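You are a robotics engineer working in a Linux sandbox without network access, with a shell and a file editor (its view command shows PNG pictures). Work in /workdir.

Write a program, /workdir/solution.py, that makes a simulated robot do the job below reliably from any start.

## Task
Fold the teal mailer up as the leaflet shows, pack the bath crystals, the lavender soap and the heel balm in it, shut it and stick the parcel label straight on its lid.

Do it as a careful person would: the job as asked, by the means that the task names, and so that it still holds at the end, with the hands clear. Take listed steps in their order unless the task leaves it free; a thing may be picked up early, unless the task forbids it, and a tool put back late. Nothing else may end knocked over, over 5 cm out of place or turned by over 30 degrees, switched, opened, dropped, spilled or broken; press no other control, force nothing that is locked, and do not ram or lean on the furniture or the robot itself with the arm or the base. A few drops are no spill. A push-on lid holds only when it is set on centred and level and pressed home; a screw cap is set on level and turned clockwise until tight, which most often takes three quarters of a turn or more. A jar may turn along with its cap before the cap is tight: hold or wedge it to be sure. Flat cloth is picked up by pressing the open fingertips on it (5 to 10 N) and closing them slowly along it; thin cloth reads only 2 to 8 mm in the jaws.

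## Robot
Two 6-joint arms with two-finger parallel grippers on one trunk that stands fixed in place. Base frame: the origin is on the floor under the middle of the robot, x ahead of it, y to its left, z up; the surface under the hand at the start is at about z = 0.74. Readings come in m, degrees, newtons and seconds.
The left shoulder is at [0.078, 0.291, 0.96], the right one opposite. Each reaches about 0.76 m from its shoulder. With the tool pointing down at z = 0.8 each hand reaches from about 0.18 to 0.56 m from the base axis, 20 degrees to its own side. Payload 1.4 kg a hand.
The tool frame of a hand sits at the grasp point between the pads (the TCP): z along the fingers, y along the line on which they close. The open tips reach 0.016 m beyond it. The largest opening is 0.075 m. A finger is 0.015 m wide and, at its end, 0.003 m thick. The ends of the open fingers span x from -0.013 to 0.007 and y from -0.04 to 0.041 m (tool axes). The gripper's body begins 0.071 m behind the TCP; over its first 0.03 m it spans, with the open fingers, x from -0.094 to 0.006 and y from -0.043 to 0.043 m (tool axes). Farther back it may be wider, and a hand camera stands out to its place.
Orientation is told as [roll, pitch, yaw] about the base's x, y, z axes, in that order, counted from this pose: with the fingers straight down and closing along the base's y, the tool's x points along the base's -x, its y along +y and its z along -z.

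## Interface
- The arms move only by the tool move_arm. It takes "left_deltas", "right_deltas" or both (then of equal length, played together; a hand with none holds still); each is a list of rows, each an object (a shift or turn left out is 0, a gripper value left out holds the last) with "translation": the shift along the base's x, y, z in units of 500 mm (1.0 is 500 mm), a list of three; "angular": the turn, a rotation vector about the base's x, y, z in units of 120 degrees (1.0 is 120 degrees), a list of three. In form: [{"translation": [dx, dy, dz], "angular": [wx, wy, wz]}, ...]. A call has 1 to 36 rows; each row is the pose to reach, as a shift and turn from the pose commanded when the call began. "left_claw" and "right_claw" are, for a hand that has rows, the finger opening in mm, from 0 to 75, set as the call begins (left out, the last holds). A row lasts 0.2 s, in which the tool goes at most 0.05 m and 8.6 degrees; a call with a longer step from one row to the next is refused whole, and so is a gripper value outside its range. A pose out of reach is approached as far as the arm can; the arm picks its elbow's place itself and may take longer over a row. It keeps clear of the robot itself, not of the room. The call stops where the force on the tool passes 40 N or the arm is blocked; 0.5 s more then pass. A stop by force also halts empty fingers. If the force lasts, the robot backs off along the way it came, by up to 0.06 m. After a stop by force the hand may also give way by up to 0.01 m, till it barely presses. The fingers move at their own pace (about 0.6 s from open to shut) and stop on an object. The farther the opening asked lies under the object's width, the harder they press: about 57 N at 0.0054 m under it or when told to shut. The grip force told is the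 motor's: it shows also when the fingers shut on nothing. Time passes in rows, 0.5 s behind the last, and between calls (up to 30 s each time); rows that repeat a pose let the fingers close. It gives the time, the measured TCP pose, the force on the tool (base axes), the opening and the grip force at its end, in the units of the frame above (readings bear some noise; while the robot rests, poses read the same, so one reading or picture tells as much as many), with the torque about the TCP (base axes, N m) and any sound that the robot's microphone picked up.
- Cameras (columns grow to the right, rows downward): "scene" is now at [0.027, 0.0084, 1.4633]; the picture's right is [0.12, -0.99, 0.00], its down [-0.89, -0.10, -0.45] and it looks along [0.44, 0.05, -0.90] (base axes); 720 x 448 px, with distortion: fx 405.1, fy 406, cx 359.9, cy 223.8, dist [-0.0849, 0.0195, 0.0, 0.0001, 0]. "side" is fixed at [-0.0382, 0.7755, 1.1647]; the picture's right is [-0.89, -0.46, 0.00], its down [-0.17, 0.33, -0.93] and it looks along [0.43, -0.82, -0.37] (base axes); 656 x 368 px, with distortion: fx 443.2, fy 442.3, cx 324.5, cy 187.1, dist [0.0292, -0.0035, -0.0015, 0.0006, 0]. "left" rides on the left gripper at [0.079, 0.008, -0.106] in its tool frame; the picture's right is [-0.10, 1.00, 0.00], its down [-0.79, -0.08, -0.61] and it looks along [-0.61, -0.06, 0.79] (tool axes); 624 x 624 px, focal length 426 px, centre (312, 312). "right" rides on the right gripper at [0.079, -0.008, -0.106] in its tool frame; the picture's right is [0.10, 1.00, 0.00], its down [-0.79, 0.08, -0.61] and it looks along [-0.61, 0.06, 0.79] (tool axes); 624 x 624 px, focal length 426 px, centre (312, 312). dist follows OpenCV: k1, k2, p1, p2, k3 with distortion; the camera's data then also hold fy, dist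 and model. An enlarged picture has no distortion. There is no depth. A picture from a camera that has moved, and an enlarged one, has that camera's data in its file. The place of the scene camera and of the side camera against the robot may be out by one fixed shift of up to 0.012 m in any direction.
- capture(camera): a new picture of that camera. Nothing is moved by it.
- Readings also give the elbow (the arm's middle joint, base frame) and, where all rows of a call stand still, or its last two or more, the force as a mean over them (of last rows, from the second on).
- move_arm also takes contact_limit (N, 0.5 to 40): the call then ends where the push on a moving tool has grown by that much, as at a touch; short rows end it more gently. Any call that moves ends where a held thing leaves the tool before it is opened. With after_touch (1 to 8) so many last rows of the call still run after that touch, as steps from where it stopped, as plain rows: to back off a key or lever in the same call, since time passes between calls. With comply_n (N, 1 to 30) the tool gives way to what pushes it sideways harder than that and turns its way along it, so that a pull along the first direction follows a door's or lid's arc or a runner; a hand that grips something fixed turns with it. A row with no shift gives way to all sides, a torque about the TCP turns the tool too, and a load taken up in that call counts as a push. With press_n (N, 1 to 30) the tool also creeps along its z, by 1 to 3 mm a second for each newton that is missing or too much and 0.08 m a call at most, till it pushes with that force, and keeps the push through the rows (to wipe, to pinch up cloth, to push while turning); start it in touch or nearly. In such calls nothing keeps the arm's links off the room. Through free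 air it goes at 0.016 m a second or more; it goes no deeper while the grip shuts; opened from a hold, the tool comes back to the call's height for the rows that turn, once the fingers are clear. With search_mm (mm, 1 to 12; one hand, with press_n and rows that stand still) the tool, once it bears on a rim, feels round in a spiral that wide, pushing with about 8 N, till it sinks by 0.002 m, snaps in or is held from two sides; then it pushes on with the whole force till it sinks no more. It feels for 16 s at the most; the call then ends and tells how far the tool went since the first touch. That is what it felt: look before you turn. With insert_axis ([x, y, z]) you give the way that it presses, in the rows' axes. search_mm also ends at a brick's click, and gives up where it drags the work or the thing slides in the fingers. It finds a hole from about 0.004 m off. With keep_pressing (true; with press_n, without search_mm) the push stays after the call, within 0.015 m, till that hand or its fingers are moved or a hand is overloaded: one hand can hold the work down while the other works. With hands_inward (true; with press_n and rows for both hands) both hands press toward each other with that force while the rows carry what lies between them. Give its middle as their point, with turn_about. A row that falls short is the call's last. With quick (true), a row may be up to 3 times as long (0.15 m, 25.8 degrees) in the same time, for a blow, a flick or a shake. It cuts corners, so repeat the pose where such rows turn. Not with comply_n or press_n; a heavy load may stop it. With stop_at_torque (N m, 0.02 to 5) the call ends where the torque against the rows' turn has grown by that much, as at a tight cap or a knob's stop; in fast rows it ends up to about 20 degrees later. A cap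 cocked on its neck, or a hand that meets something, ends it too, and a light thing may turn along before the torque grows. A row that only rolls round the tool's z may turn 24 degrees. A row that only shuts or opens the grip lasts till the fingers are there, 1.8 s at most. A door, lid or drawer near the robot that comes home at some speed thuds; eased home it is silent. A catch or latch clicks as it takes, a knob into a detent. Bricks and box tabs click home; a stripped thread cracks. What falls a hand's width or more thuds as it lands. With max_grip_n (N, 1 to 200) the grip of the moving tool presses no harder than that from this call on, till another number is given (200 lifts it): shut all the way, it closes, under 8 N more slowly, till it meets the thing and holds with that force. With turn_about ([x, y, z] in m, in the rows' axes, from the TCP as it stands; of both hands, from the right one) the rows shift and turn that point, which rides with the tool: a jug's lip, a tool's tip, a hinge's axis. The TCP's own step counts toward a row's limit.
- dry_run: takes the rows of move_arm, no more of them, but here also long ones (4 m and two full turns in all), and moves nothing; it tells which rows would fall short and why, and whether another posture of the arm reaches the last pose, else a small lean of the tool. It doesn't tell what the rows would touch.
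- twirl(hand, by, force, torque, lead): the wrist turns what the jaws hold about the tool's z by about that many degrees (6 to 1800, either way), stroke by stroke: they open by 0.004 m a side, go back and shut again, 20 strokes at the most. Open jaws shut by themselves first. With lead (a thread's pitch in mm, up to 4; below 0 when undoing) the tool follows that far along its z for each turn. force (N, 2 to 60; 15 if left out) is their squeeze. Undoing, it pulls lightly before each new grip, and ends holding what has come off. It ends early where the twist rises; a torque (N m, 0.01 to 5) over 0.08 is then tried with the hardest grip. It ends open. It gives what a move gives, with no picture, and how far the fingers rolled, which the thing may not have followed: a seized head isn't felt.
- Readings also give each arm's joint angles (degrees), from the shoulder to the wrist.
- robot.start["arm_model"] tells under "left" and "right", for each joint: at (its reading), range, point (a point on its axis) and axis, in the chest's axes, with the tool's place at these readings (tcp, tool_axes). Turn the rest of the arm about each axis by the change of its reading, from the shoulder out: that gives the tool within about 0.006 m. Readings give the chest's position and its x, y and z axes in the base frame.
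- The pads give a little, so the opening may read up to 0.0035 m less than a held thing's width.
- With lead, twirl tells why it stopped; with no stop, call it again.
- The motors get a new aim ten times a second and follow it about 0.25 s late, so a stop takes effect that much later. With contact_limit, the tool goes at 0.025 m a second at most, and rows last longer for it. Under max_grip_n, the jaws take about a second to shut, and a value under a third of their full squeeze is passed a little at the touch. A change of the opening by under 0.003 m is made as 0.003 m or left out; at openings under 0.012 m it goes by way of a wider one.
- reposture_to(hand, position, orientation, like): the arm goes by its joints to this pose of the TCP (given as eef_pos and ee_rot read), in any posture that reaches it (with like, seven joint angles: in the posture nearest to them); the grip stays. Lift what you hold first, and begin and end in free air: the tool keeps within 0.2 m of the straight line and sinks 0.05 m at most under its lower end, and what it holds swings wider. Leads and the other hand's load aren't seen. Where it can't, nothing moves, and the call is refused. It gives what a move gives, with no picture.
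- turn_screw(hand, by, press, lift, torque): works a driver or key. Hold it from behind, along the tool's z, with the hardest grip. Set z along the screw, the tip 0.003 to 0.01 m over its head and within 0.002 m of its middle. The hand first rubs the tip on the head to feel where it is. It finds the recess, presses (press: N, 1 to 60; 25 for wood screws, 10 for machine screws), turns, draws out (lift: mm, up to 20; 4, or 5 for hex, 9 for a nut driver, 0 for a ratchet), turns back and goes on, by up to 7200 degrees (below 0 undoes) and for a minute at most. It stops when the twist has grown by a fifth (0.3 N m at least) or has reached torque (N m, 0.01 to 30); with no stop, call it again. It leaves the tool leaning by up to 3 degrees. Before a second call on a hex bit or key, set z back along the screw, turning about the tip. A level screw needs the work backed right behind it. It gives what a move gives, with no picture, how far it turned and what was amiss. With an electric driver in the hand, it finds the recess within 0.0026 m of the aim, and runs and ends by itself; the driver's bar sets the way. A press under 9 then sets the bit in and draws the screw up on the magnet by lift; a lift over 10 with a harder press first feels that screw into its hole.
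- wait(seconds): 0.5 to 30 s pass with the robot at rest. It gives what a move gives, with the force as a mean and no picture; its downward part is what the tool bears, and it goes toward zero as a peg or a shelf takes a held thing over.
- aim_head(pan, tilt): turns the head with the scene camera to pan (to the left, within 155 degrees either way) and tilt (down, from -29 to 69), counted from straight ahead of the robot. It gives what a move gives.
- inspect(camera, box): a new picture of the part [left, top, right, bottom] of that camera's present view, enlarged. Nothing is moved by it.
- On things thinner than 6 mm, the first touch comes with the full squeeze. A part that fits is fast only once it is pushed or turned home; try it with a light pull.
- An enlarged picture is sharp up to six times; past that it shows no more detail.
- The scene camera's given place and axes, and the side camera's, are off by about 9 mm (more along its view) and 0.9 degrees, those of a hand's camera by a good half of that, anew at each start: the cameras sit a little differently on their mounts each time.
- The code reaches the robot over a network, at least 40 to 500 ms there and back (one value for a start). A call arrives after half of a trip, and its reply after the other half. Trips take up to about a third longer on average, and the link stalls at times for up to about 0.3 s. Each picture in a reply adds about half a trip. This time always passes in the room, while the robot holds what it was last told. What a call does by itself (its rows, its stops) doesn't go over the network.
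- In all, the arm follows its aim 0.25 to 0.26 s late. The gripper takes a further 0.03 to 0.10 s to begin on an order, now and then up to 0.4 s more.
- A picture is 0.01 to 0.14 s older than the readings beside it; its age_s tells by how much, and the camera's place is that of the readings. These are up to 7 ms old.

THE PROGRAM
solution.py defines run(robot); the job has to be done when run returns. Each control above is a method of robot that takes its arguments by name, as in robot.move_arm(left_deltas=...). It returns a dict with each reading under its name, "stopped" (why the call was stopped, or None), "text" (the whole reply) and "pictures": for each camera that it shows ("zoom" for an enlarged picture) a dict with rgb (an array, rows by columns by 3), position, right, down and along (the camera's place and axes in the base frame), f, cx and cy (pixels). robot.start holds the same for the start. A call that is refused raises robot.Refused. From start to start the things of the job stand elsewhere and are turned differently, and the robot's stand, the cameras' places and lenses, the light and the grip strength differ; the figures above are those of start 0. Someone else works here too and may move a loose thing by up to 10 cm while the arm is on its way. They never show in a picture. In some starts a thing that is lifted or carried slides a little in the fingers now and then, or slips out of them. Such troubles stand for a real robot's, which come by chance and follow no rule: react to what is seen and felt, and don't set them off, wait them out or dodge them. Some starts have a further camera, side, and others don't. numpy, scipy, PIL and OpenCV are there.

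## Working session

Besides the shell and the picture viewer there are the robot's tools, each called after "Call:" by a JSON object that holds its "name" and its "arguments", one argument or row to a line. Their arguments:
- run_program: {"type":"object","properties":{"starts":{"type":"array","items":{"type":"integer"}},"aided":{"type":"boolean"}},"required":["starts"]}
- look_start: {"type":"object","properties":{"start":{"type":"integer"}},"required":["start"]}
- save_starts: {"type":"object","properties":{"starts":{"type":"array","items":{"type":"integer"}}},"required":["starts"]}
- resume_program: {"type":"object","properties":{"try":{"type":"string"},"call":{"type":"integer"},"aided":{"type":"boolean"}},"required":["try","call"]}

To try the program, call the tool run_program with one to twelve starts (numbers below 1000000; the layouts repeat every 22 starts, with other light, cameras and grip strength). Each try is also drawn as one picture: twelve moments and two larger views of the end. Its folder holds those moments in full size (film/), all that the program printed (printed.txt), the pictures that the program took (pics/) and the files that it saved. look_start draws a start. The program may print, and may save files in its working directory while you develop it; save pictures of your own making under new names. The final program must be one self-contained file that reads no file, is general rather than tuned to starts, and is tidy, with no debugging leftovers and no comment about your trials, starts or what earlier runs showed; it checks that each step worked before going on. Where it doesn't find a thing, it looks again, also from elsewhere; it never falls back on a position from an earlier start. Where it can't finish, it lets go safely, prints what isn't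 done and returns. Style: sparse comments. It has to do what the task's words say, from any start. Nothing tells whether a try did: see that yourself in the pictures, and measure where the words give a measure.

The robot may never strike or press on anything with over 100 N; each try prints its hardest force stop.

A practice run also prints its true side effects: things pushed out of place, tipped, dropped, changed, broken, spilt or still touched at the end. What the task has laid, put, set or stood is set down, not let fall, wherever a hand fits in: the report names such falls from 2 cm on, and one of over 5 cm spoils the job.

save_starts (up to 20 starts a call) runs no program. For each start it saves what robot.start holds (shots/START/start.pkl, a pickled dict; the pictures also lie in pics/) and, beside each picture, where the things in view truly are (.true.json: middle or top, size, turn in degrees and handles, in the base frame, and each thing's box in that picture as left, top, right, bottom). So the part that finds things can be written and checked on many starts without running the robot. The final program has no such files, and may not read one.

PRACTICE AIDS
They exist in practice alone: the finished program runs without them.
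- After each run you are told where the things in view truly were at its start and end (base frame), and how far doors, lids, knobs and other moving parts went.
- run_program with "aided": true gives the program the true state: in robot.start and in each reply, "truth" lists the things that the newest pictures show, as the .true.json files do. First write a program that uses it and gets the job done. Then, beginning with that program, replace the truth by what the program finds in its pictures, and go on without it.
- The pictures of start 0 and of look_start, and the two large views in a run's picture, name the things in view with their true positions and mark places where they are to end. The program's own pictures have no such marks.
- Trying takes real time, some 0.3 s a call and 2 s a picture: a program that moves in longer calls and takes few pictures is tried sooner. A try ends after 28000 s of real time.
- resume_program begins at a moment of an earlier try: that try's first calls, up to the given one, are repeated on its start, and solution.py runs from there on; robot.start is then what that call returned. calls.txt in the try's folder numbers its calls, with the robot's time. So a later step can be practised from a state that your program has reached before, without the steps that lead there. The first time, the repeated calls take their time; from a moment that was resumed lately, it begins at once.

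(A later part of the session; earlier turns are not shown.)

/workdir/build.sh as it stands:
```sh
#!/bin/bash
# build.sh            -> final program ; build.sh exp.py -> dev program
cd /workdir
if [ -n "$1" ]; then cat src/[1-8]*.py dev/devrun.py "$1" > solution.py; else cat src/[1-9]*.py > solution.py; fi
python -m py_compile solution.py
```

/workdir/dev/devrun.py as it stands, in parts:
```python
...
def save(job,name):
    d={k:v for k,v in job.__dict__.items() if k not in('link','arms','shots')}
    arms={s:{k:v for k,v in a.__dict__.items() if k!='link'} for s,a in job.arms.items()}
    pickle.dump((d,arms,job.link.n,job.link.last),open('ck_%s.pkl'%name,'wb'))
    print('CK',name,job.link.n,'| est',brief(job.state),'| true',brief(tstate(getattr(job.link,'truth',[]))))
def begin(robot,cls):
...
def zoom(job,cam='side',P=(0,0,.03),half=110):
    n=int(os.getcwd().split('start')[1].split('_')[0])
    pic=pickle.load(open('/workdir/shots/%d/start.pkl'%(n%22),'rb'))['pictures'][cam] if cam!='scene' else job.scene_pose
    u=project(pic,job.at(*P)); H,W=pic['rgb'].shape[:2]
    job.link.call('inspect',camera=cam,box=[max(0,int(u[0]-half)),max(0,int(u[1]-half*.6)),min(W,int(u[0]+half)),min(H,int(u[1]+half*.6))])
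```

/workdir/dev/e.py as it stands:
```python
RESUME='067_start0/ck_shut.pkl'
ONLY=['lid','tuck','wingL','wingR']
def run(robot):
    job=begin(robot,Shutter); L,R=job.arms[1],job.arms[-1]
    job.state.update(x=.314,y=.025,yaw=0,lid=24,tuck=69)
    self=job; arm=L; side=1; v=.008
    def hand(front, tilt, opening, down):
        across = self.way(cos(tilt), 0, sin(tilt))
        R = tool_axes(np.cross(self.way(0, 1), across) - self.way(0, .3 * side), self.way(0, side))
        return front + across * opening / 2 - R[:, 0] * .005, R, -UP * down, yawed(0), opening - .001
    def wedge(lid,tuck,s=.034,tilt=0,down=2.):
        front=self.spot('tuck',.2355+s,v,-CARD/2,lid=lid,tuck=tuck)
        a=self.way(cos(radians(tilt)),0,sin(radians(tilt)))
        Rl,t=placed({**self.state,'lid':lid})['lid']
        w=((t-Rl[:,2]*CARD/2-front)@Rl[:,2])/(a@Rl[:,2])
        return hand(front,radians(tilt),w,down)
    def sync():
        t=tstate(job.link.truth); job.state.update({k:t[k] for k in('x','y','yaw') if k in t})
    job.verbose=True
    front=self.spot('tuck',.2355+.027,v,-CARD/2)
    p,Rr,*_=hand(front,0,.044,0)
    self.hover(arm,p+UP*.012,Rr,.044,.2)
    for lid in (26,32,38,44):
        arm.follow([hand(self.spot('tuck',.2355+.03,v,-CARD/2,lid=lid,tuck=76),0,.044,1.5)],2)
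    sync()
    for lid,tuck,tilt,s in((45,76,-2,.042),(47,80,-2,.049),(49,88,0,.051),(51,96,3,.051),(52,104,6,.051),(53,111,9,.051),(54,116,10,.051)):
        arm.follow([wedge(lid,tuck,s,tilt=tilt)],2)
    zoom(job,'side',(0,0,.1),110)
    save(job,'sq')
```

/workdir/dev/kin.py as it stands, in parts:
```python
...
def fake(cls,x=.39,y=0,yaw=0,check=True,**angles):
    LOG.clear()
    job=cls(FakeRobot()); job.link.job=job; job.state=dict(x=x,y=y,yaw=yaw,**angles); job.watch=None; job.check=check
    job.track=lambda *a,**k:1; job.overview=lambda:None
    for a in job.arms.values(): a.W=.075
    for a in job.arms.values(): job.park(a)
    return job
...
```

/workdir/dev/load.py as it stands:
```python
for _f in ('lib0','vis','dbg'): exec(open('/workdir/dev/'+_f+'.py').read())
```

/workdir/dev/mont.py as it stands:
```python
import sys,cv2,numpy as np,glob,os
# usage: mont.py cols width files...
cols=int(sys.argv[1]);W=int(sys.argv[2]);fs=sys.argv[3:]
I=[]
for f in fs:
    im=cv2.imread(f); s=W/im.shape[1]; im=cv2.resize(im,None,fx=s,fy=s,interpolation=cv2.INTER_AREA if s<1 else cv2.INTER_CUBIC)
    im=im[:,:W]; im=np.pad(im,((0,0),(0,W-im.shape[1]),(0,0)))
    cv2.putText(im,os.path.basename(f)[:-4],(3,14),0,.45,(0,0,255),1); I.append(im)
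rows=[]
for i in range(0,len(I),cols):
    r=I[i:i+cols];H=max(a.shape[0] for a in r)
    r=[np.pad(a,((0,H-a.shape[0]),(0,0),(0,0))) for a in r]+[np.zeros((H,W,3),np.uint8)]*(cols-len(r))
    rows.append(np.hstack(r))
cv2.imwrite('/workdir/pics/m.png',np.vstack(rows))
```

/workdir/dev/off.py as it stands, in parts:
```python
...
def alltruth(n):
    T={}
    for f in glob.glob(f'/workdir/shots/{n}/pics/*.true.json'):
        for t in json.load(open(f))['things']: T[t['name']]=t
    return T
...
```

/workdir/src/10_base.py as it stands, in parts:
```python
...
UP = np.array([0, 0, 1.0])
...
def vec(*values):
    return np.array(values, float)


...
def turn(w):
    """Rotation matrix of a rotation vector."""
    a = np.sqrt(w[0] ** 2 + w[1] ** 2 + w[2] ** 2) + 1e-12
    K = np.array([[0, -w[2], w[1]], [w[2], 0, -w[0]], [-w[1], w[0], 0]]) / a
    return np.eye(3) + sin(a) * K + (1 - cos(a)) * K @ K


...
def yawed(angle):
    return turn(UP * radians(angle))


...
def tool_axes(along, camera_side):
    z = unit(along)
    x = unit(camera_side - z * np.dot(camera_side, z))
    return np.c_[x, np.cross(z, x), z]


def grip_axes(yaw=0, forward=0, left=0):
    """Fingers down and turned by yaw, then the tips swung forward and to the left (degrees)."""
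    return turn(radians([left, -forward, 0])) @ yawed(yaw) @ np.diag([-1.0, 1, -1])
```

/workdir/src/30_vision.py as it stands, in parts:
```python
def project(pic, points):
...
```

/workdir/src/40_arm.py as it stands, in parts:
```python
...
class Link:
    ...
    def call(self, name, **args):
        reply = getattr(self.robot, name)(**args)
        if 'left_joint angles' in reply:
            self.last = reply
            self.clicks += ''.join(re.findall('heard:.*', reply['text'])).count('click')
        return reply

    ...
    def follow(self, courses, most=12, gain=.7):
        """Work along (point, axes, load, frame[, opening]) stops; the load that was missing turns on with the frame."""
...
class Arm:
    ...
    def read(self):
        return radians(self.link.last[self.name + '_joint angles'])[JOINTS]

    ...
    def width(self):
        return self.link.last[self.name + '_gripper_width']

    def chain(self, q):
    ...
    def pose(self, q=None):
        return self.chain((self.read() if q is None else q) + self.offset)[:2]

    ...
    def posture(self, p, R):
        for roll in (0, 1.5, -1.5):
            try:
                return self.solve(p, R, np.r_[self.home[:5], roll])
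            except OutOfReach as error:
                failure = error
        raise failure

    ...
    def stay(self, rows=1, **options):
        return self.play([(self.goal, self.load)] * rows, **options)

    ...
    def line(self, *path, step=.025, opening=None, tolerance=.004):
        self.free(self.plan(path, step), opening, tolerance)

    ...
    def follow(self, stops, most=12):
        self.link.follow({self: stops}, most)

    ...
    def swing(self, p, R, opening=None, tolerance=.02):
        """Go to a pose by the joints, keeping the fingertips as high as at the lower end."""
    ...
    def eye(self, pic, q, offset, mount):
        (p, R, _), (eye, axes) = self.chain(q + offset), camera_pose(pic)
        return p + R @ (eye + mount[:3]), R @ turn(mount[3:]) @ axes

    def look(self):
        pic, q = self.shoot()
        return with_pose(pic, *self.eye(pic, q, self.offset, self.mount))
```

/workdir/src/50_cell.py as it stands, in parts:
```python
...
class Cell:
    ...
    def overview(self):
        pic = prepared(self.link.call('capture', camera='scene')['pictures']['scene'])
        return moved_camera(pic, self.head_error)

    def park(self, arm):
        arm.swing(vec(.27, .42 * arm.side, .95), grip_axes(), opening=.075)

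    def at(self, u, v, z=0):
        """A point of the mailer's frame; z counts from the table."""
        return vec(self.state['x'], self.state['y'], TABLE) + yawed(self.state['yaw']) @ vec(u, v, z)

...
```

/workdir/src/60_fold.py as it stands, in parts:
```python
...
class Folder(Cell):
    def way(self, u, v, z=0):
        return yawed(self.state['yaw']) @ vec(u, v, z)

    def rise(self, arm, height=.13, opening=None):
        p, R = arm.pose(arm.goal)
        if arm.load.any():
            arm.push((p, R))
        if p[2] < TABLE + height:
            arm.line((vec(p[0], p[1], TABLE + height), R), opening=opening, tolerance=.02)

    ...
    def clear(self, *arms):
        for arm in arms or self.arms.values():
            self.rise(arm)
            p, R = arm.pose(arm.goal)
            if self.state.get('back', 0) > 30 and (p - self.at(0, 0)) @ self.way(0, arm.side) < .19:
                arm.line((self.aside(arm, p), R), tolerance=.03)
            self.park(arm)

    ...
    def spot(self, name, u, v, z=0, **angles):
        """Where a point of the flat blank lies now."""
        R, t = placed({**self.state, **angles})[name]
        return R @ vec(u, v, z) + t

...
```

Call:
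{"name": "resume_program", "arguments": {
  "try": "067_start0",
  "call": 500,
  "aided": true
}}

```text
start 0: the program ran to its end; ended at 1237 s after 14 calls; force stops 0; side effects: gift box lid is still touched; gift box flap is still touched; picture: runs/070_start0/film.png
truly, at the start (base frame, m): teal mailer middle [0.345, 0.034, 0.741], turned -94.0 degrees; bath crystals middle [0.48, 0.276, 0.748], turned -140.0 degrees; teal mailer inside top [0.349, 0.034, 0.743], turned -94.0 degrees; lavender soap middle [0.407, 0.4, 0.748], turned 60.0 degrees; heel balm middle [0.299, -0.25, 0.748], turned -10.0 degrees; parcel label middle [0.506, -0.308, 0.815], turned -117.0 degrees; teal mailer right front ear middle [0.249, -0.081, 0.741], turned to -0.0 degrees (shut 90.0, open 0.0); teal mailer right outer wall middle [0.338, -0.096, 0.741], turned to -0.0 degrees (shut 90.0, open 0.0); teal mailer right wall top middle [0.335, -0.13, 0.741], turned to 0.0 degrees (shut 90.0, open 0.0); teal mailer front wall middle [0.255, 0.04, 0.741], turned to 0.0 degrees (shut 90.0, open 0.0); teal mailer left front ear middle [0.264, 0.161, 0.741], turned to -0.0 degrees (shut 90.0, open 0.0); teal mailer left outer wall middle [0.353, 0.164, 0.741], turned to -0.0 degrees (shut 90.0, open 0.0); teal mailer right inner wall middle [0.333, -0.165, 0.741], turned to 0.0 degrees (shut 90.0, open 0.0); teal mailer left wall top middle [0.356, 0.199, 0.741], turned to 0.0 degrees (shut 90.0, open 0.0); teal mailer left inner wall middle [0.358, 0.233, 0.741], turned to 0.0 degrees (shut 90.0, open 0.0); teal mailer right back ear middle [0.427, -0.092, 0.741], turned to 0.0 degrees (shut 90.0, open 0.0)
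truly, at the end (base frame, m): teal mailer middle [0.323, 0.025, 0.741], turned -90.0 degrees; bath crystals middle [0.48, 0.276, 0.748], turned -140.0 degrees; lavender soap middle [0.407, 0.4, 0.748], turned 60.0 degrees; heel balm middle [0.299, -0.25, 0.748], turned -10.0 degrees; parcel label middle [0.506, -0.308, 0.815], turned -117.0 degrees; teal mailer tuck flap middle [0.277, 0.026, 0.837], turned to 107.5 degrees (shut 90.0, open 0.0); teal mailer lid middle [0.332, 0.025, 0.835], turned to 57.2 degrees (shut 90.0, open 0.0); teal mailer front wall middle [0.264, 0.026, 0.773], turned to 89.5 degrees (shut 90.0, open 0.0); teal mailer left lid wing middle [0.32, 0.111, 0.815], turned to 92.5 degrees (shut 90.0, open 0.0); teal mailer left wall top middle [0.324, 0.121, 0.805], turned to 79.4 degrees (shut 90.0, open 0.0); teal mailer right lid wing middle [0.319, -0.062, 0.815], turned to 88.3 degrees (shut 90.0, open 0.0); teal mailer back wall middle [0.382, 0.025, 0.773], turned to 91.2 degrees (shut 90.0, open 0.0); teal mailer left inner wall middle [0.324, 0.117, 0.775], turned to 99.9 degrees (shut 90.0, open 0.0); teal mailer right wall top middle [0.323, -0.07, 0.805], turned to 88.7 degrees (shut 90.0, open 0.0); teal mailer left outer wall middle [0.324, 0.124, 0.773], turned to 89.7 degrees (shut 90.0, open 0.0); teal mailer right inner wall middle [0.323, -0.066, 0.774], turned to 90.7 degrees (shut 90.0, open 0.0)
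truly, parts that move: teal mailer right front ear turns from 90 (shut) to 0 (open) degrees: -0 at the start, -0 to -0 on the way, -0 at the end; teal mailer right outer wall turns from 90 (shut) to 0 (open) degrees: -0 at the start, -0 to 89.6 on the way, 89.6 at the end; teal mailer right wall top turns from 90 (shut) to 0 (open) degrees: 0 at the start, 0 to 88.7 on the way, 88.7 at the end; teal mailer front wall turns from 90 (shut) to 0 (open) degrees: 0 at the start, 0 to 89.5 on the way, 89.5 at the end; teal mailer left front ear turns from 90 (shut) to 0 (open) degrees: -0 at the start, -0 to -0 on the way, -0 at the end; teal mailer left outer wall turns from 90 (shut) to 0 (open) degrees: -0 at the start, -0 to 89.7 on the way, 89.7 at the end; teal mailer right inner wall turns from 90 (shut) to 0 (open) degrees: 0 at the start, 0 to 90.7 on the way, 90.7 at the end; teal mailer left wall top turns from 90 (shut) to 0 (open) degrees: 0 at the start, 0 to 79.4 on the way, 79.4 at the end
501 l 8,3,200 at 10,5,199 F-1,2,-1 w43.8  (314,25,0.0) lid=24 tuck=69 wingL=92 wingR=88
502 l 8,3,182 at 8,1,183 F-0,1,1 w43.8  (314,25,0.0) lid=24 tuck=69 wingL=92 wingR=88
503 l 2,3,163 at -3,6,162 F0,-1,1 w43.8  (317,26,0.0) lid=28 tuck=74 wingL=92 wingR=88
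504 l -8,3,154 at -12,6,152 F2,-2,1 w43.8  (317,26,0.0) lid=34 tuck=75 wingL=92 wingR=88
505 l -17,3,144 at -20,6,143 F1,-2,0 w43.8  (317,26,0.0) lid=38 tuck=75 wingL=92 wingR=88
506 l -25,3,134 at -27,5,133 F2,-0,1 w43.8  (317,26,0.0) lid=44 tuck=76 wingL=92 wingR=88
507 l -27,3,125 at -30,4,123 F-1,1,1 w60.7  (317,26,0.0) lid=45 tuck=77 wingL=92 wingR=88
508 l -26,3,114 at -28,4,112 F-1,0,3 w73.9  (314,26,0.0) lid=45 tuck=86 wingL=92 wingR=88
509 l -23,3,104 at -28,3,104 F1,-1,2 w73.9  (315,26,0.0) lid=50 tuck=89 wingL=92 wingR=88
510 l -19,3,97 at -27,3,99 F1,-2,3 w74.1  (316,26,0.0) lid=53 tuck=91 wingL=92 wingR=88
511 l -16,3,94 at -23,3,95 F0,-1,1 w71.1  (319,26,0.0) lid=55 tuck=96 wingL=92 wingR=88
512 l -13,3,91 at -20,3,92 F0,-1,3 w65.3  (320,26,0.0) lid=57 tuck=104 wingL=92 wingR=88
513 l -11,3,88 at -17,3,90 F-1,-1,4 w66.9  (324,25,0.0) lid=57 tuck=104 wingL=92 wingR=88
CK sq 514 | est (317,26,0.0) lid=24 tuck=69 wingL=94 wingR=89 | true (323,25,0.0) lid=57 tuck=108 wingL=92 wingR=88
```

```bash
cd /workdir
python3 - <<'EOF'
s=open('dev/e.py').read()
s=s.replace("067_start0/ck_shut.pkl","070_start0/ck_sq.pkl").replace("    job.state.update(x=.314,y=.025,yaw=0,lid=24,tuck=69)\n","")
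a=s.index("    front=self.spot('tuck',.2355+.027")
s=s[:a]+'''    sync()
    p,Rr=arm.pose(); w=arm.width()
    hinge=self.at(.059,0,.066)
    def turned(a,down,opening=None,tilt=0):
        T=turn(self.way(0,-1)*radians(a)); y=Rr[:,1]*np.sign(Rr[:,1]@self.way(1,0))
        rear=hinge+T@(p+y*w/2-hinge)
        T2=turn(self.way(0,-1)*radians(tilt))
        o=opening or w
        return rear-T2@y*o/2,T2@Rr,-UP*down,yawed(0),(opening or .058)
    arm.follow([turned(a,3,None,a) for a in (0,3,6,9)],2)
    zoom(job,'side',(0,0,.07),90)
    arm.follow([turned(a,f,.075,0) for a,f in ((10,3),(16,4),(22,5),(28,6),(33,8),(35,12))],3)
    arm.stay(3)
    zoom(job,'side',(0,0,.07),90)
    self.rise(arm,.14)
    zoom(job,'side',(0,0,.07),90)
    job.clear()
    job.link.call('wait',seconds=25)
    zoom(job,'side',(0,0,.07),90)
    save(job,'shut')
'''
open('dev/e.py','w').write(s)
EOF
./build.sh dev/e.py
```

```text
(no output)
```

Call:
{"name": "resume_program", "arguments": {
  "try": "070_start0",
  "call": 514,
  "aided": true
}}

```text
start 0: the program ran to its end; ended at 1288 s after 21 calls; force stops 0; side effects: none; picture: runs/071_start0/film.png
truly, at the start (base frame, m): teal mailer middle [0.345, 0.034, 0.741], turned -94.0 degrees; bath crystals middle [0.48, 0.276, 0.748], turned -140.0 degrees; teal mailer inside top [0.349, 0.034, 0.743], turned -94.0 degrees; lavender soap middle [0.407, 0.4, 0.748], turned 60.0 degrees; heel balm middle [0.299, -0.25, 0.748], turned -10.0 degrees; parcel label middle [0.506, -0.308, 0.815], turned -117.0 degrees; teal mailer right front ear middle [0.249, -0.081, 0.741], turned to -0.0 degrees (shut 90.0, open 0.0); teal mailer right outer wall middle [0.338, -0.096, 0.741], turned to -0.0 degrees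 (shut 90.0, open 0.0); teal mailer right wall top middle [0.335, -0.13, 0.741], turned to 0.0 degrees (shut 90.0, open 0.0); teal mailer front wall middle [0.255, 0.04, 0.741], turned to 0.0 degrees (shut 90.0, open 0.0); teal mailer left front ear middle [0.264, 0.161, 0.741], turned to -0.0 degrees (shut 90.0, open 0.0); teal mailer left outer wall middle [0.353, 0.164, 0.741], turned to -0.0 degrees (shut 90.0, open 0.0); teal mailer right inner wall middle [0.333, -0.165, 0.741], turned to 0.0 degrees (shut 90.0, open 0.0); teal mailer left wall top middle [0.356, 0.199, 0.741], turned to 0.0 degrees (shut 90.0, open 0.0); teal mailer left inner wall middle [0.358, 0.233, 0.741], turned to 0.0 degrees (shut 90.0, open 0.0); teal mailer right back ear middle [0.427, -0.092, 0.741], turned to 0.0 degrees (shut 90.0, open 0.0)
truly, at the end (base frame, m): teal mailer middle [0.322, 0.026, 0.741], turned -90.0 degrees; bath crystals middle [0.48, 0.276, 0.748], turned -140.0 degrees; lavender soap middle [0.407, 0.4, 0.748], turned 60.0 degrees; heel balm middle [0.299, -0.25, 0.748], turned -10.0 degrees; parcel label middle [0.506, -0.308, 0.815], turned -117.0 degrees; teal mailer left wall top middle [0.323, 0.121, 0.805], turned to 79.4 degrees (shut 90.0, open 0.0); label feeder middle [0.536, -0.324, 0.777], turned -117.0 degrees; teal mailer left outer wall middle [0.323, 0.125, 0.773], turned to 89.7 degrees (shut 90.0, open 0.0); teal mailer left inner wall middle [0.323, 0.118, 0.775], turned to 99.9 degrees (shut 90.0, open 0.0); teal mailer left lid wing middle [0.323, 0.112, 0.779], turned to 92.5 degrees (shut 90.0, open 0.0); teal mailer right wall top middle [0.321, -0.069, 0.805], turned to 88.7 degrees (shut 90.0, open 0.0); teal mailer right outer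 wall middle [0.321, -0.072, 0.773], turned to 89.6 degrees (shut 90.0, open 0.0); teal mailer right inner wall middle [0.321, -0.065, 0.774], turned to 90.7 degrees (shut 90.0, open 0.0); teal mailer right lid wing middle [0.322, -0.061, 0.779], turned to 89.1 degrees (shut 90.0, open 0.0); teal mailer lid middle [0.323, 0.026, 0.802], turned to 91.4 degrees (shut 90.0, open 0.0); teal mailer front wall middle [0.263, 0.027, 0.773], turned to 89.3 degrees (shut 90.0, open 0.0)
truly, parts that move: teal mailer right front ear turns from 90 (shut) to 0 (open) degrees: -0 at the start, -0 to -0 on the way, -0 at the end; teal mailer right outer wall turns from 90 (shut) to 0 (open) degrees: -0 at the start, -0 to 89.6 on the way, 89.6 at the end; teal mailer right wall top turns from 90 (shut) to 0 (open) degrees: 0 at the start, 0 to 88.7 on the way, 88.7 at the end; teal mailer front wall turns from 90 (shut) to 0 (open) degrees: 0 at the start, 0 to 89.5 on the way, 89.3 at the end; teal mailer left front ear turns from 90 (shut) to 0 (open) degrees: -0 at the start, -0 to -0 on the way, -0 at the end; teal mailer left outer wall turns from 90 (shut) to 0 (open) degrees: -0 at the start, -0 to 89.7 on the way, 89.7 at the end; teal mailer right inner wall turns from 90 (shut) to 0 (open) degrees: 0 at the start, 0 to 90.7 on the way, 90.7 at the end; teal mailer left wall top turns from 90 (shut) to 0 (open) degrees: 0 at the start, 0 to 79.4 on the way, 79.4 at the end
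515 l -22,4,90 at -23,3,90 F1,-0,2 w57.9  (321,25,0.0) lid=58 tuck=115 wingL=92 wingR=88
516 l -23,4,86 at -23,3,86 F1,-1,3 w58.1  (321,25,0.0) lid=61 tuck=115 wingL=92 wingR=88
517 l -24,4,81 at -24,3,82 F-1,-2,3 w58.1  (321,25,0.0) lid=64 tuck=115 wingL=92 wingR=88
518 l -24,4,77 at -26,3,78 F1,-2,3 w58.1  (321,25,0.0) lid=67 tuck=114 wingL=92 wingR=88
520 l -31,4,80 at -29,6,81 F-1,0,4 w75.0  (322,26,0.0) lid=64 tuck=104 wingL=92 wingR=88
521 l -33,4,74 at -33,4,75 F0,-0,4 w75.0  (322,26,0.0) lid=72 tuck=102 wingL=92 wingR=89
522 l -34,4,69 at -36,5,65 F2,0,4 w75.0  (322,26,0.0) lid=82 tuck=97 wingL=92 wingR=89
523 l -35,4,63 at -36,4,60 F-0,1,5 w75.0  (322,26,0.0) lid=88 tuck=91 wingL=92 wingR=89
524 l -35,4,58 at -37,5,57 F0,-1,9 w75.0  (322,26,0.0) lid=91 tuck=88 wingL=92 wingR=89
525 l -35,4,56 at -36,7,55 F-1,0,15 w75.0  (322,26,0.0) lid=91 tuck=88 wingL=92 wingR=89
526 l -35,4,56 at -37,7,55 F-2,1,14 w75.0  (322,26,0.0) lid=91 tuck=88 wingL=92 wingR=89
528 l -35,4,56 at -34,6,57 F-2,2,4 w75.0  (322,26,0.0) lid=92 tuck=88 wingL=92 wingR=89
529 l -35,4,140 at -37,5,142 F-0,-0,-1 w75.0  (322,26,0.0) lid=91 tuck=88 wingL=92 wingR=89
531 l -35,200,140 at -35,199,142 F0,-2,1 w75.0  (322,26,0.0) lid=91 tuck=88 wingL=92 wingR=89
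532 l -53,395,210 at -53,394,209 F-1,-1,-2 w75.0  (322,26,0.0) lid=91 wingL=92 wingR=89
533 r -53,-445,210 at -51,-448,209 F1,-0,-0 w75.0  (322,26,0.0) lid=91 wingL=92 wingR=89
CK shut 535 | est (323,25,0.0) lid=24 tuck=69 wingL=94 wingR=89 | true (322,26,0.0) lid=91 wingL=92 wingR=89
```

```bash
cd /workdir; ls runs/071_start0/pics; python3 dev/mont.py 2 600 $(ls runs/071_start0/pics/*zoom*.png | tail -4)
```

```text
587_zoom.json
587_zoom.png
592_zoom.json
592_zoom.png
600_zoom.json
600_zoom.png
603_zoom.json
603_zoom.png
609_zoom.json
609_zoom.png
```

View /workdir/pics/m.png

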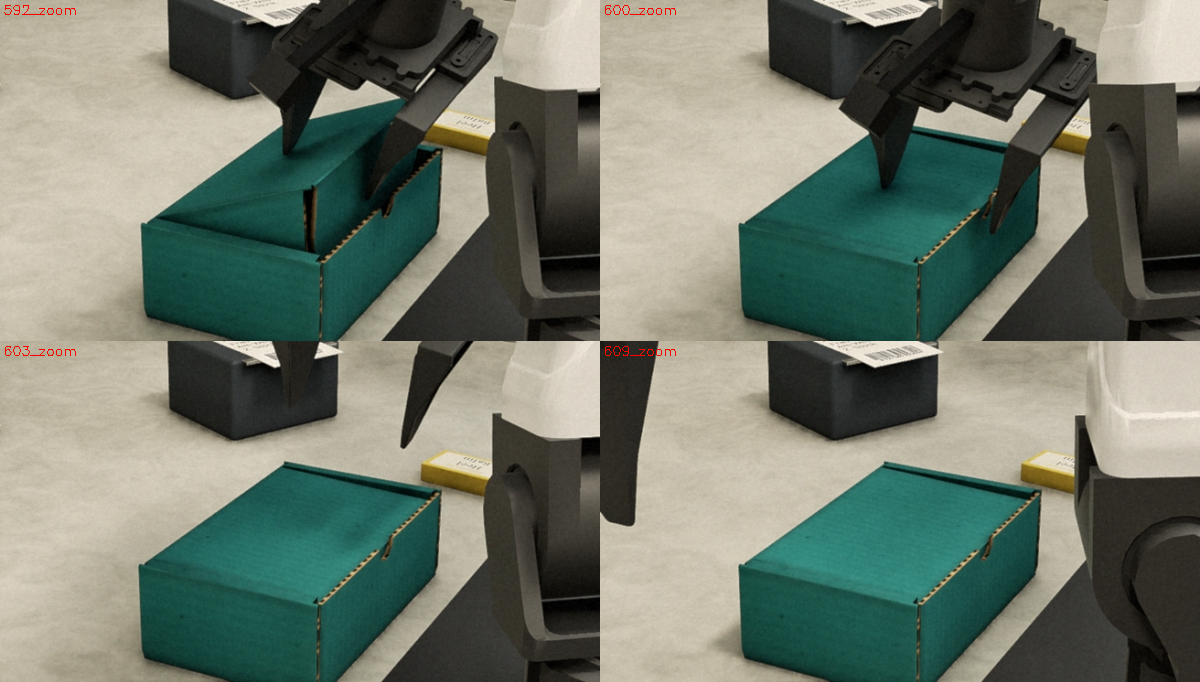

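```bash
cd /workdir; cat > dev/e.py <<'EOF'
RESUME='071_start0/ck_shut.pkl'
def run(robot):
    job=begin(robot,Shutter); L,R=job.arms[1],job.arms[-1]
    pic=job.overview()
    def ins(P,h,w=None):
        u=project(pic,vec(*P)); w=w or h
        job.link.call('inspect',camera='scene',box=[max(0,int(u[0]-w)),max(0,int(u[1]-h)),int(u[0]+w),int(u[1]+h)])
    ins((.506,-.308,.815),50,60)
    job.link.call('inspect',camera='scene',box=[320,45,420,125])
    for p,Rr in ((vec(.44,-.27,.88),grip_axes(-27,10)),(vec(.40,-.255,.80),grip_axes(-27,0)@turn(vec(0,radians(-50),0))),):
        try:
            R.swing(p+UP*.06,Rr); R.line((p,Rr)); R.look()
        except Trouble as e: print(e)
    job.rise(R,.2); job.park(R)
    for t in job.link.truth:
        if 'label' in t['name']: print(t)
EOF
./build.sh dev/e.py; python3 - <<'EOF'
import json,glob
for n in (0,5,8):
    for t in json.load(open(glob.glob('/workdir/shots/%d/pics/*scene*.true.json'%n)[0])):
        if isinstance(t,dict) and ('label' in t['name']): print(n,t)
EOF
cat dev/lay.py; python3 dev/lay.py
```

```text
exec(open('/workdir/dev/load.py').read())
import json,glob
def alltruth(n):
    T={}
    for f in glob.glob(f'/workdir/shots/{n}/pics/*.true.json'):
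        for t in json.load(open(f))['things']: T[t['name']]=t
    return T
if __name__=='__main__':
  tiles=[]
  for n in range(20):
    T=alltruth(n); st=pickle.load(open(f'shots/{n}/start.pkl','rb'))
    res=.0032; o=A([.5,0,.74])
    im=ortho(st['pictures']['scene'],o,A([0,-1.,0]),A([-1.,0,0]),380,220,res).copy()
    px=lambda P:np.round(np.c_[190-(P[:,1]-o[1])/res,110-(P[:,0]-o[0])/res]).astype(np.int32)
    s=tflat(list(T.values()))
    for name,(R,t) in placed(s).items():
        P=np.c_[PANELS[name][3],np.zeros(len(PANELS[name][3]))]@R.T+t
        cv2.polylines(im,[px(P)],True,(0,255,255),1)
    line=f"{n} M {s['x']:.3f} {s['y']:.3f} {s['yaw']:.0f} z{T['teal mailer']['foot_top_z'][0]} chest{np.round(st['chest position'],3)}"
    for k,c in (('bath crystals',(255,120,0)),('lavender soap',(160,0,255)),('heel balm',(255,255,0)),('parcel label',(255,0,0))):
        if k in T:
            t=T[k]; R=ex([0,0,np.radians(t['yaw'])]); a,b=t['size'][:2]
            P=A([[a,b,0],[a,-b,0],[-a,-b,0],[-a,b,0]])/2@R.T+t['centre']
            cv2.polylines(im,[px(P)],True,c,2); line+=f" | {t['centre'][0]:.2f} {t['centre'][1]:.2f} {t['yaw']:.0f}"
        else: line+=' | -'
    print(line)
    cv2.putText(im,str(n),(3,16),0,.6,(255,0,0),2); tiles.append(im)
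  cv2.imwrite('pics/m.png',np.vstack([np.hstack(tiles[i:i+4]) for i in range(0,20,4)])[...,::-1])
0 M 0.345 0.034 -3 z0.74 chest[ 0.   -0.    0.96] | 0.48 0.28 -140 | 0.41 0.40 60 | 0.30 -0.25 -10 | 0.51 -0.31 -117
1 M 0.469 -0.024 2 z0.74 chest[0.   0.   0.96] | 0.65 0.20 172 | 0.40 0.31 39 | 0.42 -0.33 36 | 0.64 -0.30 -100
2 M 0.460 -0.075 -20 z0.74 chest[0.   0.   0.96] | 0.61 0.22 -6 | 0.46 0.21 101 | 0.33 -0.37 -67 | 0.55 -0.35 -91
3 M 0.436 0.049 -30 z0.74 chest[-0.   -0.    0.96] | 0.62 0.35 -175 | 0.39 0.40 61 | 0.38 -0.28 94 | 0.52 -0.33 -87
4 M 0.464 0.093 34 z0.74 chest[ 0.   -0.    0.96] | 0.66 0.38 33 | 0.53 0.43 -21 | 0.45 -0.18 -79 | 0.68 -0.27 -62
5 M 0.426 0.035 -3 z0.74 chest[-0.    0.    0.96] | 0.58 0.25 -57 | 0.32 0.25 111 | 0.38 -0.25 -150 | 0.45 -0.39 -111
6 M 0.402 0.114 -29 z0.74 chest[-0.   -0.    0.96] | 0.57 0.45 -167 | 0.67 0.30 116 | 0.56 -0.14 -167 | 0.57 -0.28 -122
7 M 0.430 0.100 -27 z0.74 chest[ 0.   -0.    0.96] | 0.45 0.39 62 | 0.65 0.34 -28 | 0.38 -0.38 -79 | 0.54 -0.32 -86
8 M 0.362 0.006 16 z0.74 chest[ 0.   -0.    0.96] | 0.54 0.29 -168 | 0.41 0.43 11 | 0.41 -0.35 74 | 0.53 -0.18 -119
9 M 0.392 0.098 -3 z0.74 chest[ 0.   -0.    0.96] | 0.55 0.48 148 | 0.58 0.33 148 | 0.46 -0.23 -18 | 0.59 -0.29 -50
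10 M 0.444 0.053 2 z0.74 chest[-0.   -0.    0.96] | 0.58 0.31 137 | 0.42 0.36 74 | 0.43 -0.25 -126 | 0.55 -0.37 -120
11 M 0.405 -0.035 -23 z0.74 chest[ 0.   -0.    0.96] | 0.54 0.26 -107 | 0.57 0.36 87 | 0.46 -0.51 0 | 0.65 -0.33 -84
12 M 0.425 0.105 -30 z0.74 chest[0.   0.   0.96] | 0.51 0.41 -57 | 0.34 0.40 -18 | 0.34 -0.21 -136 | 0.49 -0.25 -57
13 M 0.404 -0.062 6 z0.74 chest[-0.    0.    0.96] | 0.57 0.25 -56 | 0.44 0.21 -40 | 0.33 -0.36 -93 | 0.56 -0.29 -108
14 M 0.410 0.072 -13 z0.74 chest[ 0.   -0.    0.96] | 0.46 0.39 -147 | 0.61 0.33 -55 | 0.34 -0.33 -79 | 0.56 -0.23 -118
15 M 0.393 0.082 -5 z0.74 chest[-0.    0.    0.96] | 0.65 0.32 -24 | 0.47 0.39 -75 | 0.45 -0.25 -52 | 0.60 -0.32 -65
16 M 0.459 0.049 -17 z0.74 chest[ 0.   -0.    0.96] | 0.66 0.35 122 | 0.35 0.30 152 | 0.35 -0.33 -159 | 0.54 -0.32 -81
17 M 0.373 0.115 -10 z0.74 chest[-0.   -0.    0.96] | 0.60 0.31 131 | 0.46 0.40 144 | 0.40 -0.21 107 | 0.56 -0.30 -52
18 M 0.428 0.130 7 z0.74 chest[ 0.   -0.    0.96] | 0.66 0.39 46 | 0.40 0.45 -23 | 0.34 -0.20 144 | 0.58 -0.11 -109
19 M 0.397 0.082 7 z0.74 chest[ 0.   -0.    0.96] | 0.61 0.30 31 | 0.36 0.38 139 | 0.46 -0.30 -37 | 0.59 -0.22 -98
```

Call:
{"name": "resume_program", "arguments": {
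  "try": "071_start0",
  "call": 535,
  "aided": true
}}

```text
start 0: the program ran to its end; ended at 1303 s after 11 calls; force stops 0; side effects: none; picture: runs/072_start0/film.png
truly, at the start (base frame, m): teal mailer middle [0.345, 0.034, 0.741], turned -94.0 degrees; bath crystals middle [0.48, 0.276, 0.748], turned -140.0 degrees; teal mailer inside top [0.349, 0.034, 0.743], turned -94.0 degrees; lavender soap middle [0.407, 0.4, 0.748], turned 60.0 degrees; heel balm middle [0.299, -0.25, 0.748], turned -10.0 degrees; parcel label middle [0.506, -0.308, 0.815], turned -117.0 degrees; teal mailer right front ear middle [0.249, -0.081, 0.741], turned to -0.0 degrees (shut 90.0, open 0.0); teal mailer right outer wall middle [0.338, -0.096, 0.741], turned to -0.0 degrees (shut 90.0, open 0.0); teal mailer right wall top middle [0.335, -0.13, 0.741], turned to 0.0 degrees (shut 90.0, open 0.0); teal mailer front wall middle [0.255, 0.04, 0.741], turned to 0.0 degrees (shut 90.0, open 0.0); teal mailer left front ear middle [0.264, 0.161, 0.741], turned to -0.0 degrees (shut 90.0, open 0.0); teal mailer left outer wall middle [0.353, 0.164, 0.741], turned to -0.0 degrees (shut 90.0, open 0.0); teal mailer right inner wall middle [0.333, -0.165, 0.741], turned to 0.0 degrees (shut 90.0, open 0.0); teal mailer left wall top middle [0.356, 0.199, 0.741], turned to 0.0 degrees (shut 90.0, open 0.0); teal mailer left inner wall middle [0.358, 0.233, 0.741], turned to 0.0 degrees (shut 90.0, open 0.0); teal mailer right back ear middle [0.427, -0.092, 0.741], turned to 0.0 degrees (shut 90.0, open 0.0)
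truly, at the end (base frame, m): teal mailer middle [0.322, 0.026, 0.741], turned -90.0 degrees; bath crystals middle [0.48, 0.276, 0.748], turned -140.0 degrees; lavender soap middle [0.407, 0.4, 0.748], turned 60.0 degrees; heel balm middle [0.299, -0.25, 0.748], turned -10.0 degrees; parcel label middle [0.506, -0.308, 0.815], turned -117.0 degrees; teal mailer left wall top middle [0.323, 0.121, 0.805], turned to 79.4 degrees (shut 90.0, open 0.0); label feeder middle [0.536, -0.324, 0.777], turned -117.0 degrees; teal mailer left outer wall middle [0.323, 0.125, 0.773], turned to 89.7 degrees (shut 90.0, open 0.0); teal mailer left inner wall middle [0.323, 0.118, 0.775], turned to 99.9 degrees (shut 90.0, open 0.0); teal mailer left lid wing middle [0.323, 0.112, 0.779], turned to 92.5 degrees (shut 90.0, open 0.0); teal mailer right wall top middle [0.321, -0.069, 0.805], turned to 88.7 degrees (shut 90.0, open 0.0); teal mailer right outer wall middle [0.321, -0.072, 0.773], turned to 89.6 degrees (shut 90.0, open 0.0); teal mailer right inner wall middle [0.321, -0.065, 0.774], turned to 90.7 degrees (shut 90.0, open 0.0); teal mailer lid middle [0.323, 0.026, 0.802], turned to 91.4 degrees (shut 90.0, open 0.0); teal mailer front wall middle [0.263, 0.027, 0.773], turned to 89.3 degrees (shut 90.0, open 0.0); teal mailer tuck flap middle [0.266, 0.027, 0.772], turned to 88.1 degrees (shut 90.0, open 0.0)
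truly, parts that move: teal mailer right front ear turns from 90 (shut) to 0 (open) degrees: -0 at the start, -0 to -0 on the way, -0 at the end; teal mailer right outer wall turns from 90 (shut) to 0 (open) degrees: -0 at the start, -0 to 89.6 on the way, 89.6 at the end; teal mailer right wall top turns from 90 (shut) to 0 (open) degrees: 0 at the start, 0 to 88.7 on the way, 88.7 at the end; teal mailer front wall turns from 90 (shut) to 0 (open) degrees: 0 at the start, 0 to 89.5 on the way, 89.3 at the end; teal mailer left front ear turns from 90 (shut) to 0 (open) degrees: -0 at the start, -0 to -0 on the way, -0 at the end; teal mailer left outer wall turns from 90 (shut) to 0 (open) degrees: -0 at the start, -0 to 89.7 on the way, 89.7 at the end; teal mailer right inner wall turns from 90 (shut) to 0 (open) degrees: 0 at the start, 0 to 90.7 on the way, 90.7 at the end; teal mailer left wall top turns from 90 (shut) to 0 (open) degrees: 0 at the start, 0 to 79.4 on the way, 79.4 at the end
{'name': 'parcel label', 'centre': [0.506, -0.308, 0.815], 'size': [0.076, 0.1, 0.0], 'yaw': -117.0, 'tilt': 0, 'foot_top_z': [0.814, 0.816]}
{'name': 'label feeder', 'centre': [0.536, -0.324, 0.777], 'size': [0.12, 0.118, 0.075], 'yaw': -117.0, 'tilt': 0, 'foot_top_z': [0.74, 0.815]}
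```

```bash
cd /workdir; ls runs/072_start0/pics; python3 dev/mont.py 2 640 $(ls runs/072_start0/pics/*.png | tail -4)
```

```text
610_zoom.json
610_zoom.png
611_scene.json
611_scene.png
612_zoom.json
612_zoom.png
613_zoom.json
613_zoom.png
616_right.json
616_right.png
619_right.json
619_right.png
```

View /workdir/pics/m.png

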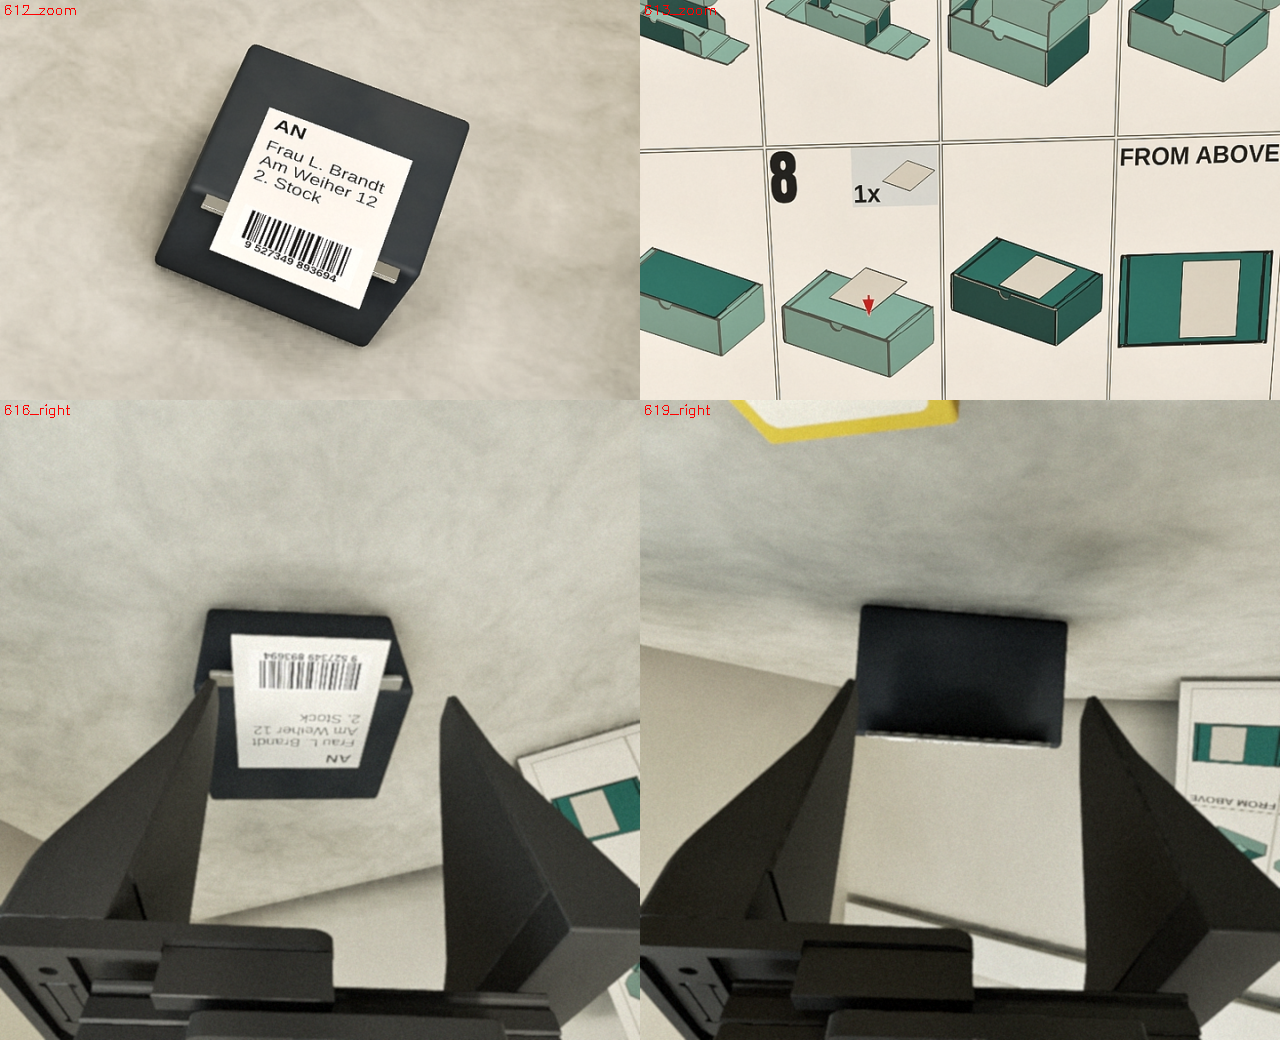

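```bash
cd /workdir; cat dev/off.py dev/clear.py; cat > dev/t.py <<'EOF'
exec(open('/workdir/dev/kin.py').read())
job=fake(Shutter,.38,0,0,check=False); R=job.arms[-1]
def pinch_axes(yaw,pitch,delta,cam):
    F=yawed(yaw)@turn(vec(0,radians(pitch),0))@yawed(delta)
    return tool_axes(F[:,0],F[:,1]*cam)
labs=[]
for n in range(20):
    t=alltruth(n)['parcel label']; labs.append((vec(*t['centre']),t['yaw']+90))
def ok(p,Rr):
    try:
        q=R.posture(p,Rr)
    except OutOfReach: return 0
    c=p+Rr@vec(.078,0,-.126); w=p-Rr[:,2]*.19
    return 1 if (c[0]>=.19 or c[2]>.872) else 0
for cam in (1,-1):
  for pitch in (0,10,20,30,40):
    for delta in (0,20,40,60):
        s=''.join(str(ok(c+yawed(a)@vec(-.04,-.02*(delta>10),0),pinch_axes(a,pitch,delta,cam))) for c,a in labs)
        pl=''.join(str(ok(vec(x-.04,y-.018-.02*(delta>10),.81),pinch_axes(0,pitch,delta,cam))) for y in (0,.08) for x in (.33,.36,.39,.42))
        print(cam,pitch,delta,s,pl)
EOF
python3 dev/t.py
```

```text
# offline access to the solution's code
import glob
for _f in sorted(glob.glob('/workdir/src/[1-8]*.py')): exec(compile(open(_f).read(),_f,'exec'))
exec(open('/workdir/dev/devrun.py').read())
class FakeRobot:
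    def __init__(s,n=0): s.start=pickle.load(open('/workdir/shots/%d/start.pkl'%n,'rb'))
def loadpic(f):
    p={k:(np.array(v) if isinstance(v,list) else v) for k,v in json.load(open(f[:-4]+'.json')).items()}
    p['rgb']=cv2.imread(f)[...,::-1].copy(); return prepared(p)
def alltruth(n):
    T={}
    for f in glob.glob(f'/workdir/shots/{n}/pics/*.true.json'):
        for t in json.load(open(f))['things']: T[t['name']]=t
    return T
def overlay(state,pic):
    im=pic['rgb'].copy()
    for name,(R,t) in placed(state).items():
        P=np.c_[PANELS[name][3],np.zeros(len(PANELS[name][3]))]@R.T+t
        if ((P-pic['position'])@pic['along']).min()<.02: continue
        cv2.polylines(im,[np.round((project(pic,P)-.5)*8).astype(np.int32)],True,(255,0,0),1,cv2.LINE_AA,3)
    return im
# sphere model of an arm, for offline design
def spheres(arm,q,W=.075):
    R,t,P,Rs=np.eye(3),np.zeros(3),[],[]
    for point,axis,angle in zip(arm.points,arm.axes,q-arm.home):
        P.append(R@point+t); step=turn(axis*angle); R,t=R@step,t+R@(point-step@point); Rs.append(R)
    tip,A=R@arm.tip+t,R@arm.tool
    S=[(P[2]+(P[3]-P[2])*k,0) for k in (.2,.4,.6,.8)]+[(P[3],1)]
    a5=Rs[3]@arm.axes[4]; c=P[5]-A[:,2]*.036; a5=a5*np.sign(a5@(P[4]-c))
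    S+=[(c+a5*.06,2),(c+a5*.035-(c-P[3])*.5,3),(c,4),(P[5]+A[:,2]*.02,4)]
    T=lambda x,y,L:tip+A@vec(x,y,-L)
    S+=[(T(x,y,.085),5) for x in(-.075,-.044,-.012) for y in(-.027,.027)]
    S+=[(T(.078,0,.126),6),(T(.035,0,.125),7)]
    S+=[(T(x,y*W/2,L),8) for y in(-1,1) for x,L in((0,.005),(-.008,.025),(-.035,.04),(-.005,.05),(-.065,.06))]
    return np.array([s[0] for s in S]),np.array([s[1] for s in S])
RAD=vec(.0445,.0538,.04,.0321,.0381,.0126,.0206,.0127,.0062)
def gap(aL,qL,aR,qR,rad=None,WL=.075,WR=.075):
    rad=RAD if rad is None else rad
    (a,i),(b,j)=spheres(aL,qL,WL),spheres(aR,qR,WR)
    return (norm(a[:,None]-b[None],axis=2)-rad[i][:,None]-rad[j][None]).min()
1 0 0 00001000000000000000 00000000
1 0 20 00001000010100010000 00000000
1 0 40 01000000000100000000 00000000
1 0 60 01000000000000000001 00000000
1 10 0 01001010110100110110 00000001
1 10 20 01101001010110011100 00000000
1 10 40 01110001000100001001 00000000
1 10 60 01100100001001000001 00000000
1 20 0 11111011011111111101 00000000
1 20 20 01111011111111111111 00000011
1 20 40 01110101001111001011 00000000
1 20 60 11110111001001100011 00000000
1 30 0 11111101011111011101 00000000
1 30 20 11111111111111111111 00110000
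1 30 40 11110111101111101011 00000011
1 30 60 11110111001001100011 00000001
1 40 0 11111101011111011101 00000000
1 40 20 11111111011111111111 00010000
1 40 40 11110111101111101011 01110001
1 40 60 11110111101001100011 00110011
-1 0 0 00000000000000000010 00000001
-1 0 20 00001000000000000000 00000000
-1 0 40 00000000000100000000 00000000
-1 0 60 00000000000000000000 00000000
-1 10 0 01001010111100110111 01110111
-1 10 20 01001000000100010010 00001111
-1 10 40 01110001000100000000 00000000
-1 10 60 01000000000000000000 00000000
-1 20 0 11101011101101111011 01110111
-1 20 20 01111011101101101011 11111111
-1 20 40 01100001000100000011 00000001
-1 20 60 01000000001001000001 00000000
-1 30 0 11111111101111111011 11111111
-1 30 20 11110111101101101011 11111111
-1 30 40 11100110101001100011 00111111
-1 30 60 11000010001001100011 00000000
-1 40 0 11111111101111111011 11111111
-1 40 20 11110111101101101011 11111111
-1 40 40 11000110101001100011 11111111
-1 40 60 11000010101001100011 00010111
```

```bash
cd /workdir; cat > dev/t.py <<'EOF'
exec(open('/workdir/dev/kin.py').read())
job=fake(Shutter,.38,0,0,check=False)
for a in job.arms.values():
    q=radians([0,0,90,90,90,0.]); q=radians([0,11,83,85,90,0.])
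    R,t,P,A=np.eye(3),np.zeros(3),[],[]
    for point,axis,angle in zip(a.points,a.axes,q-a.home):
        P.append(R@point+t); A.append(R@axis); st=turn(axis*angle); R,t=R@st,t+R@(point-st@point)
    print(a.name,degrees(a.range).T); print(np.c_[P,A]); print(a.chain(q)[:2])
EOF
python3 dev/t.py
```

```text
left [[-148.  -88.    2.  -88.    2. -118.]
 [ 173.  118.  175.   88.  178.  118.]]
[[ 0.0601  0.3     0.919   0.      0.     -1.    ]
 [ 0.0801  0.2999  0.9599 -0.      1.      0.    ]
 [ 0.1305  0.3     1.219  -0.      1.      0.    ]
 [ 0.3791  0.3     1.2618 -0.      1.      0.    ]
 [ 0.4199  0.3     1.1885  0.9998  0.      0.0175]
 [ 0.381   0.3     1.1526 -0.0175  0.      0.9998]]
(array([0.3396, 0.3   , 1.0047]), array([[-0.9998, -0.    ,  0.0175],
       [-0.    ,  1.    , -0.    ],
       [-0.0175, -0.    , -0.9998]]))
right [[-148.  -88.    2.  -88.    2. -118.]
 [ 173.  118.  175.   88.  178.  118.]]
[[ 0.0601 -0.3     0.919   0.      0.      1.    ]
 [ 0.08   -0.3     0.9599  0.      1.      0.    ]
 [ 0.1305 -0.3     1.2191  0.      1.     -0.    ]
 [ 0.3791 -0.3     1.2618  0.      1.     -0.    ]
 [ 0.4198 -0.3     1.1885 -0.9998  0.     -0.0176]
 [ 0.381  -0.3     1.1525  0.0175  0.     -0.9998]]
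(array([ 0.3396, -0.3   ,  1.0048]), array([[-0.9998,  0.0001,  0.0175],
       [ 0.0001,  1.    ,  0.    ],
       [-0.0175,  0.    , -0.9998]]))
```

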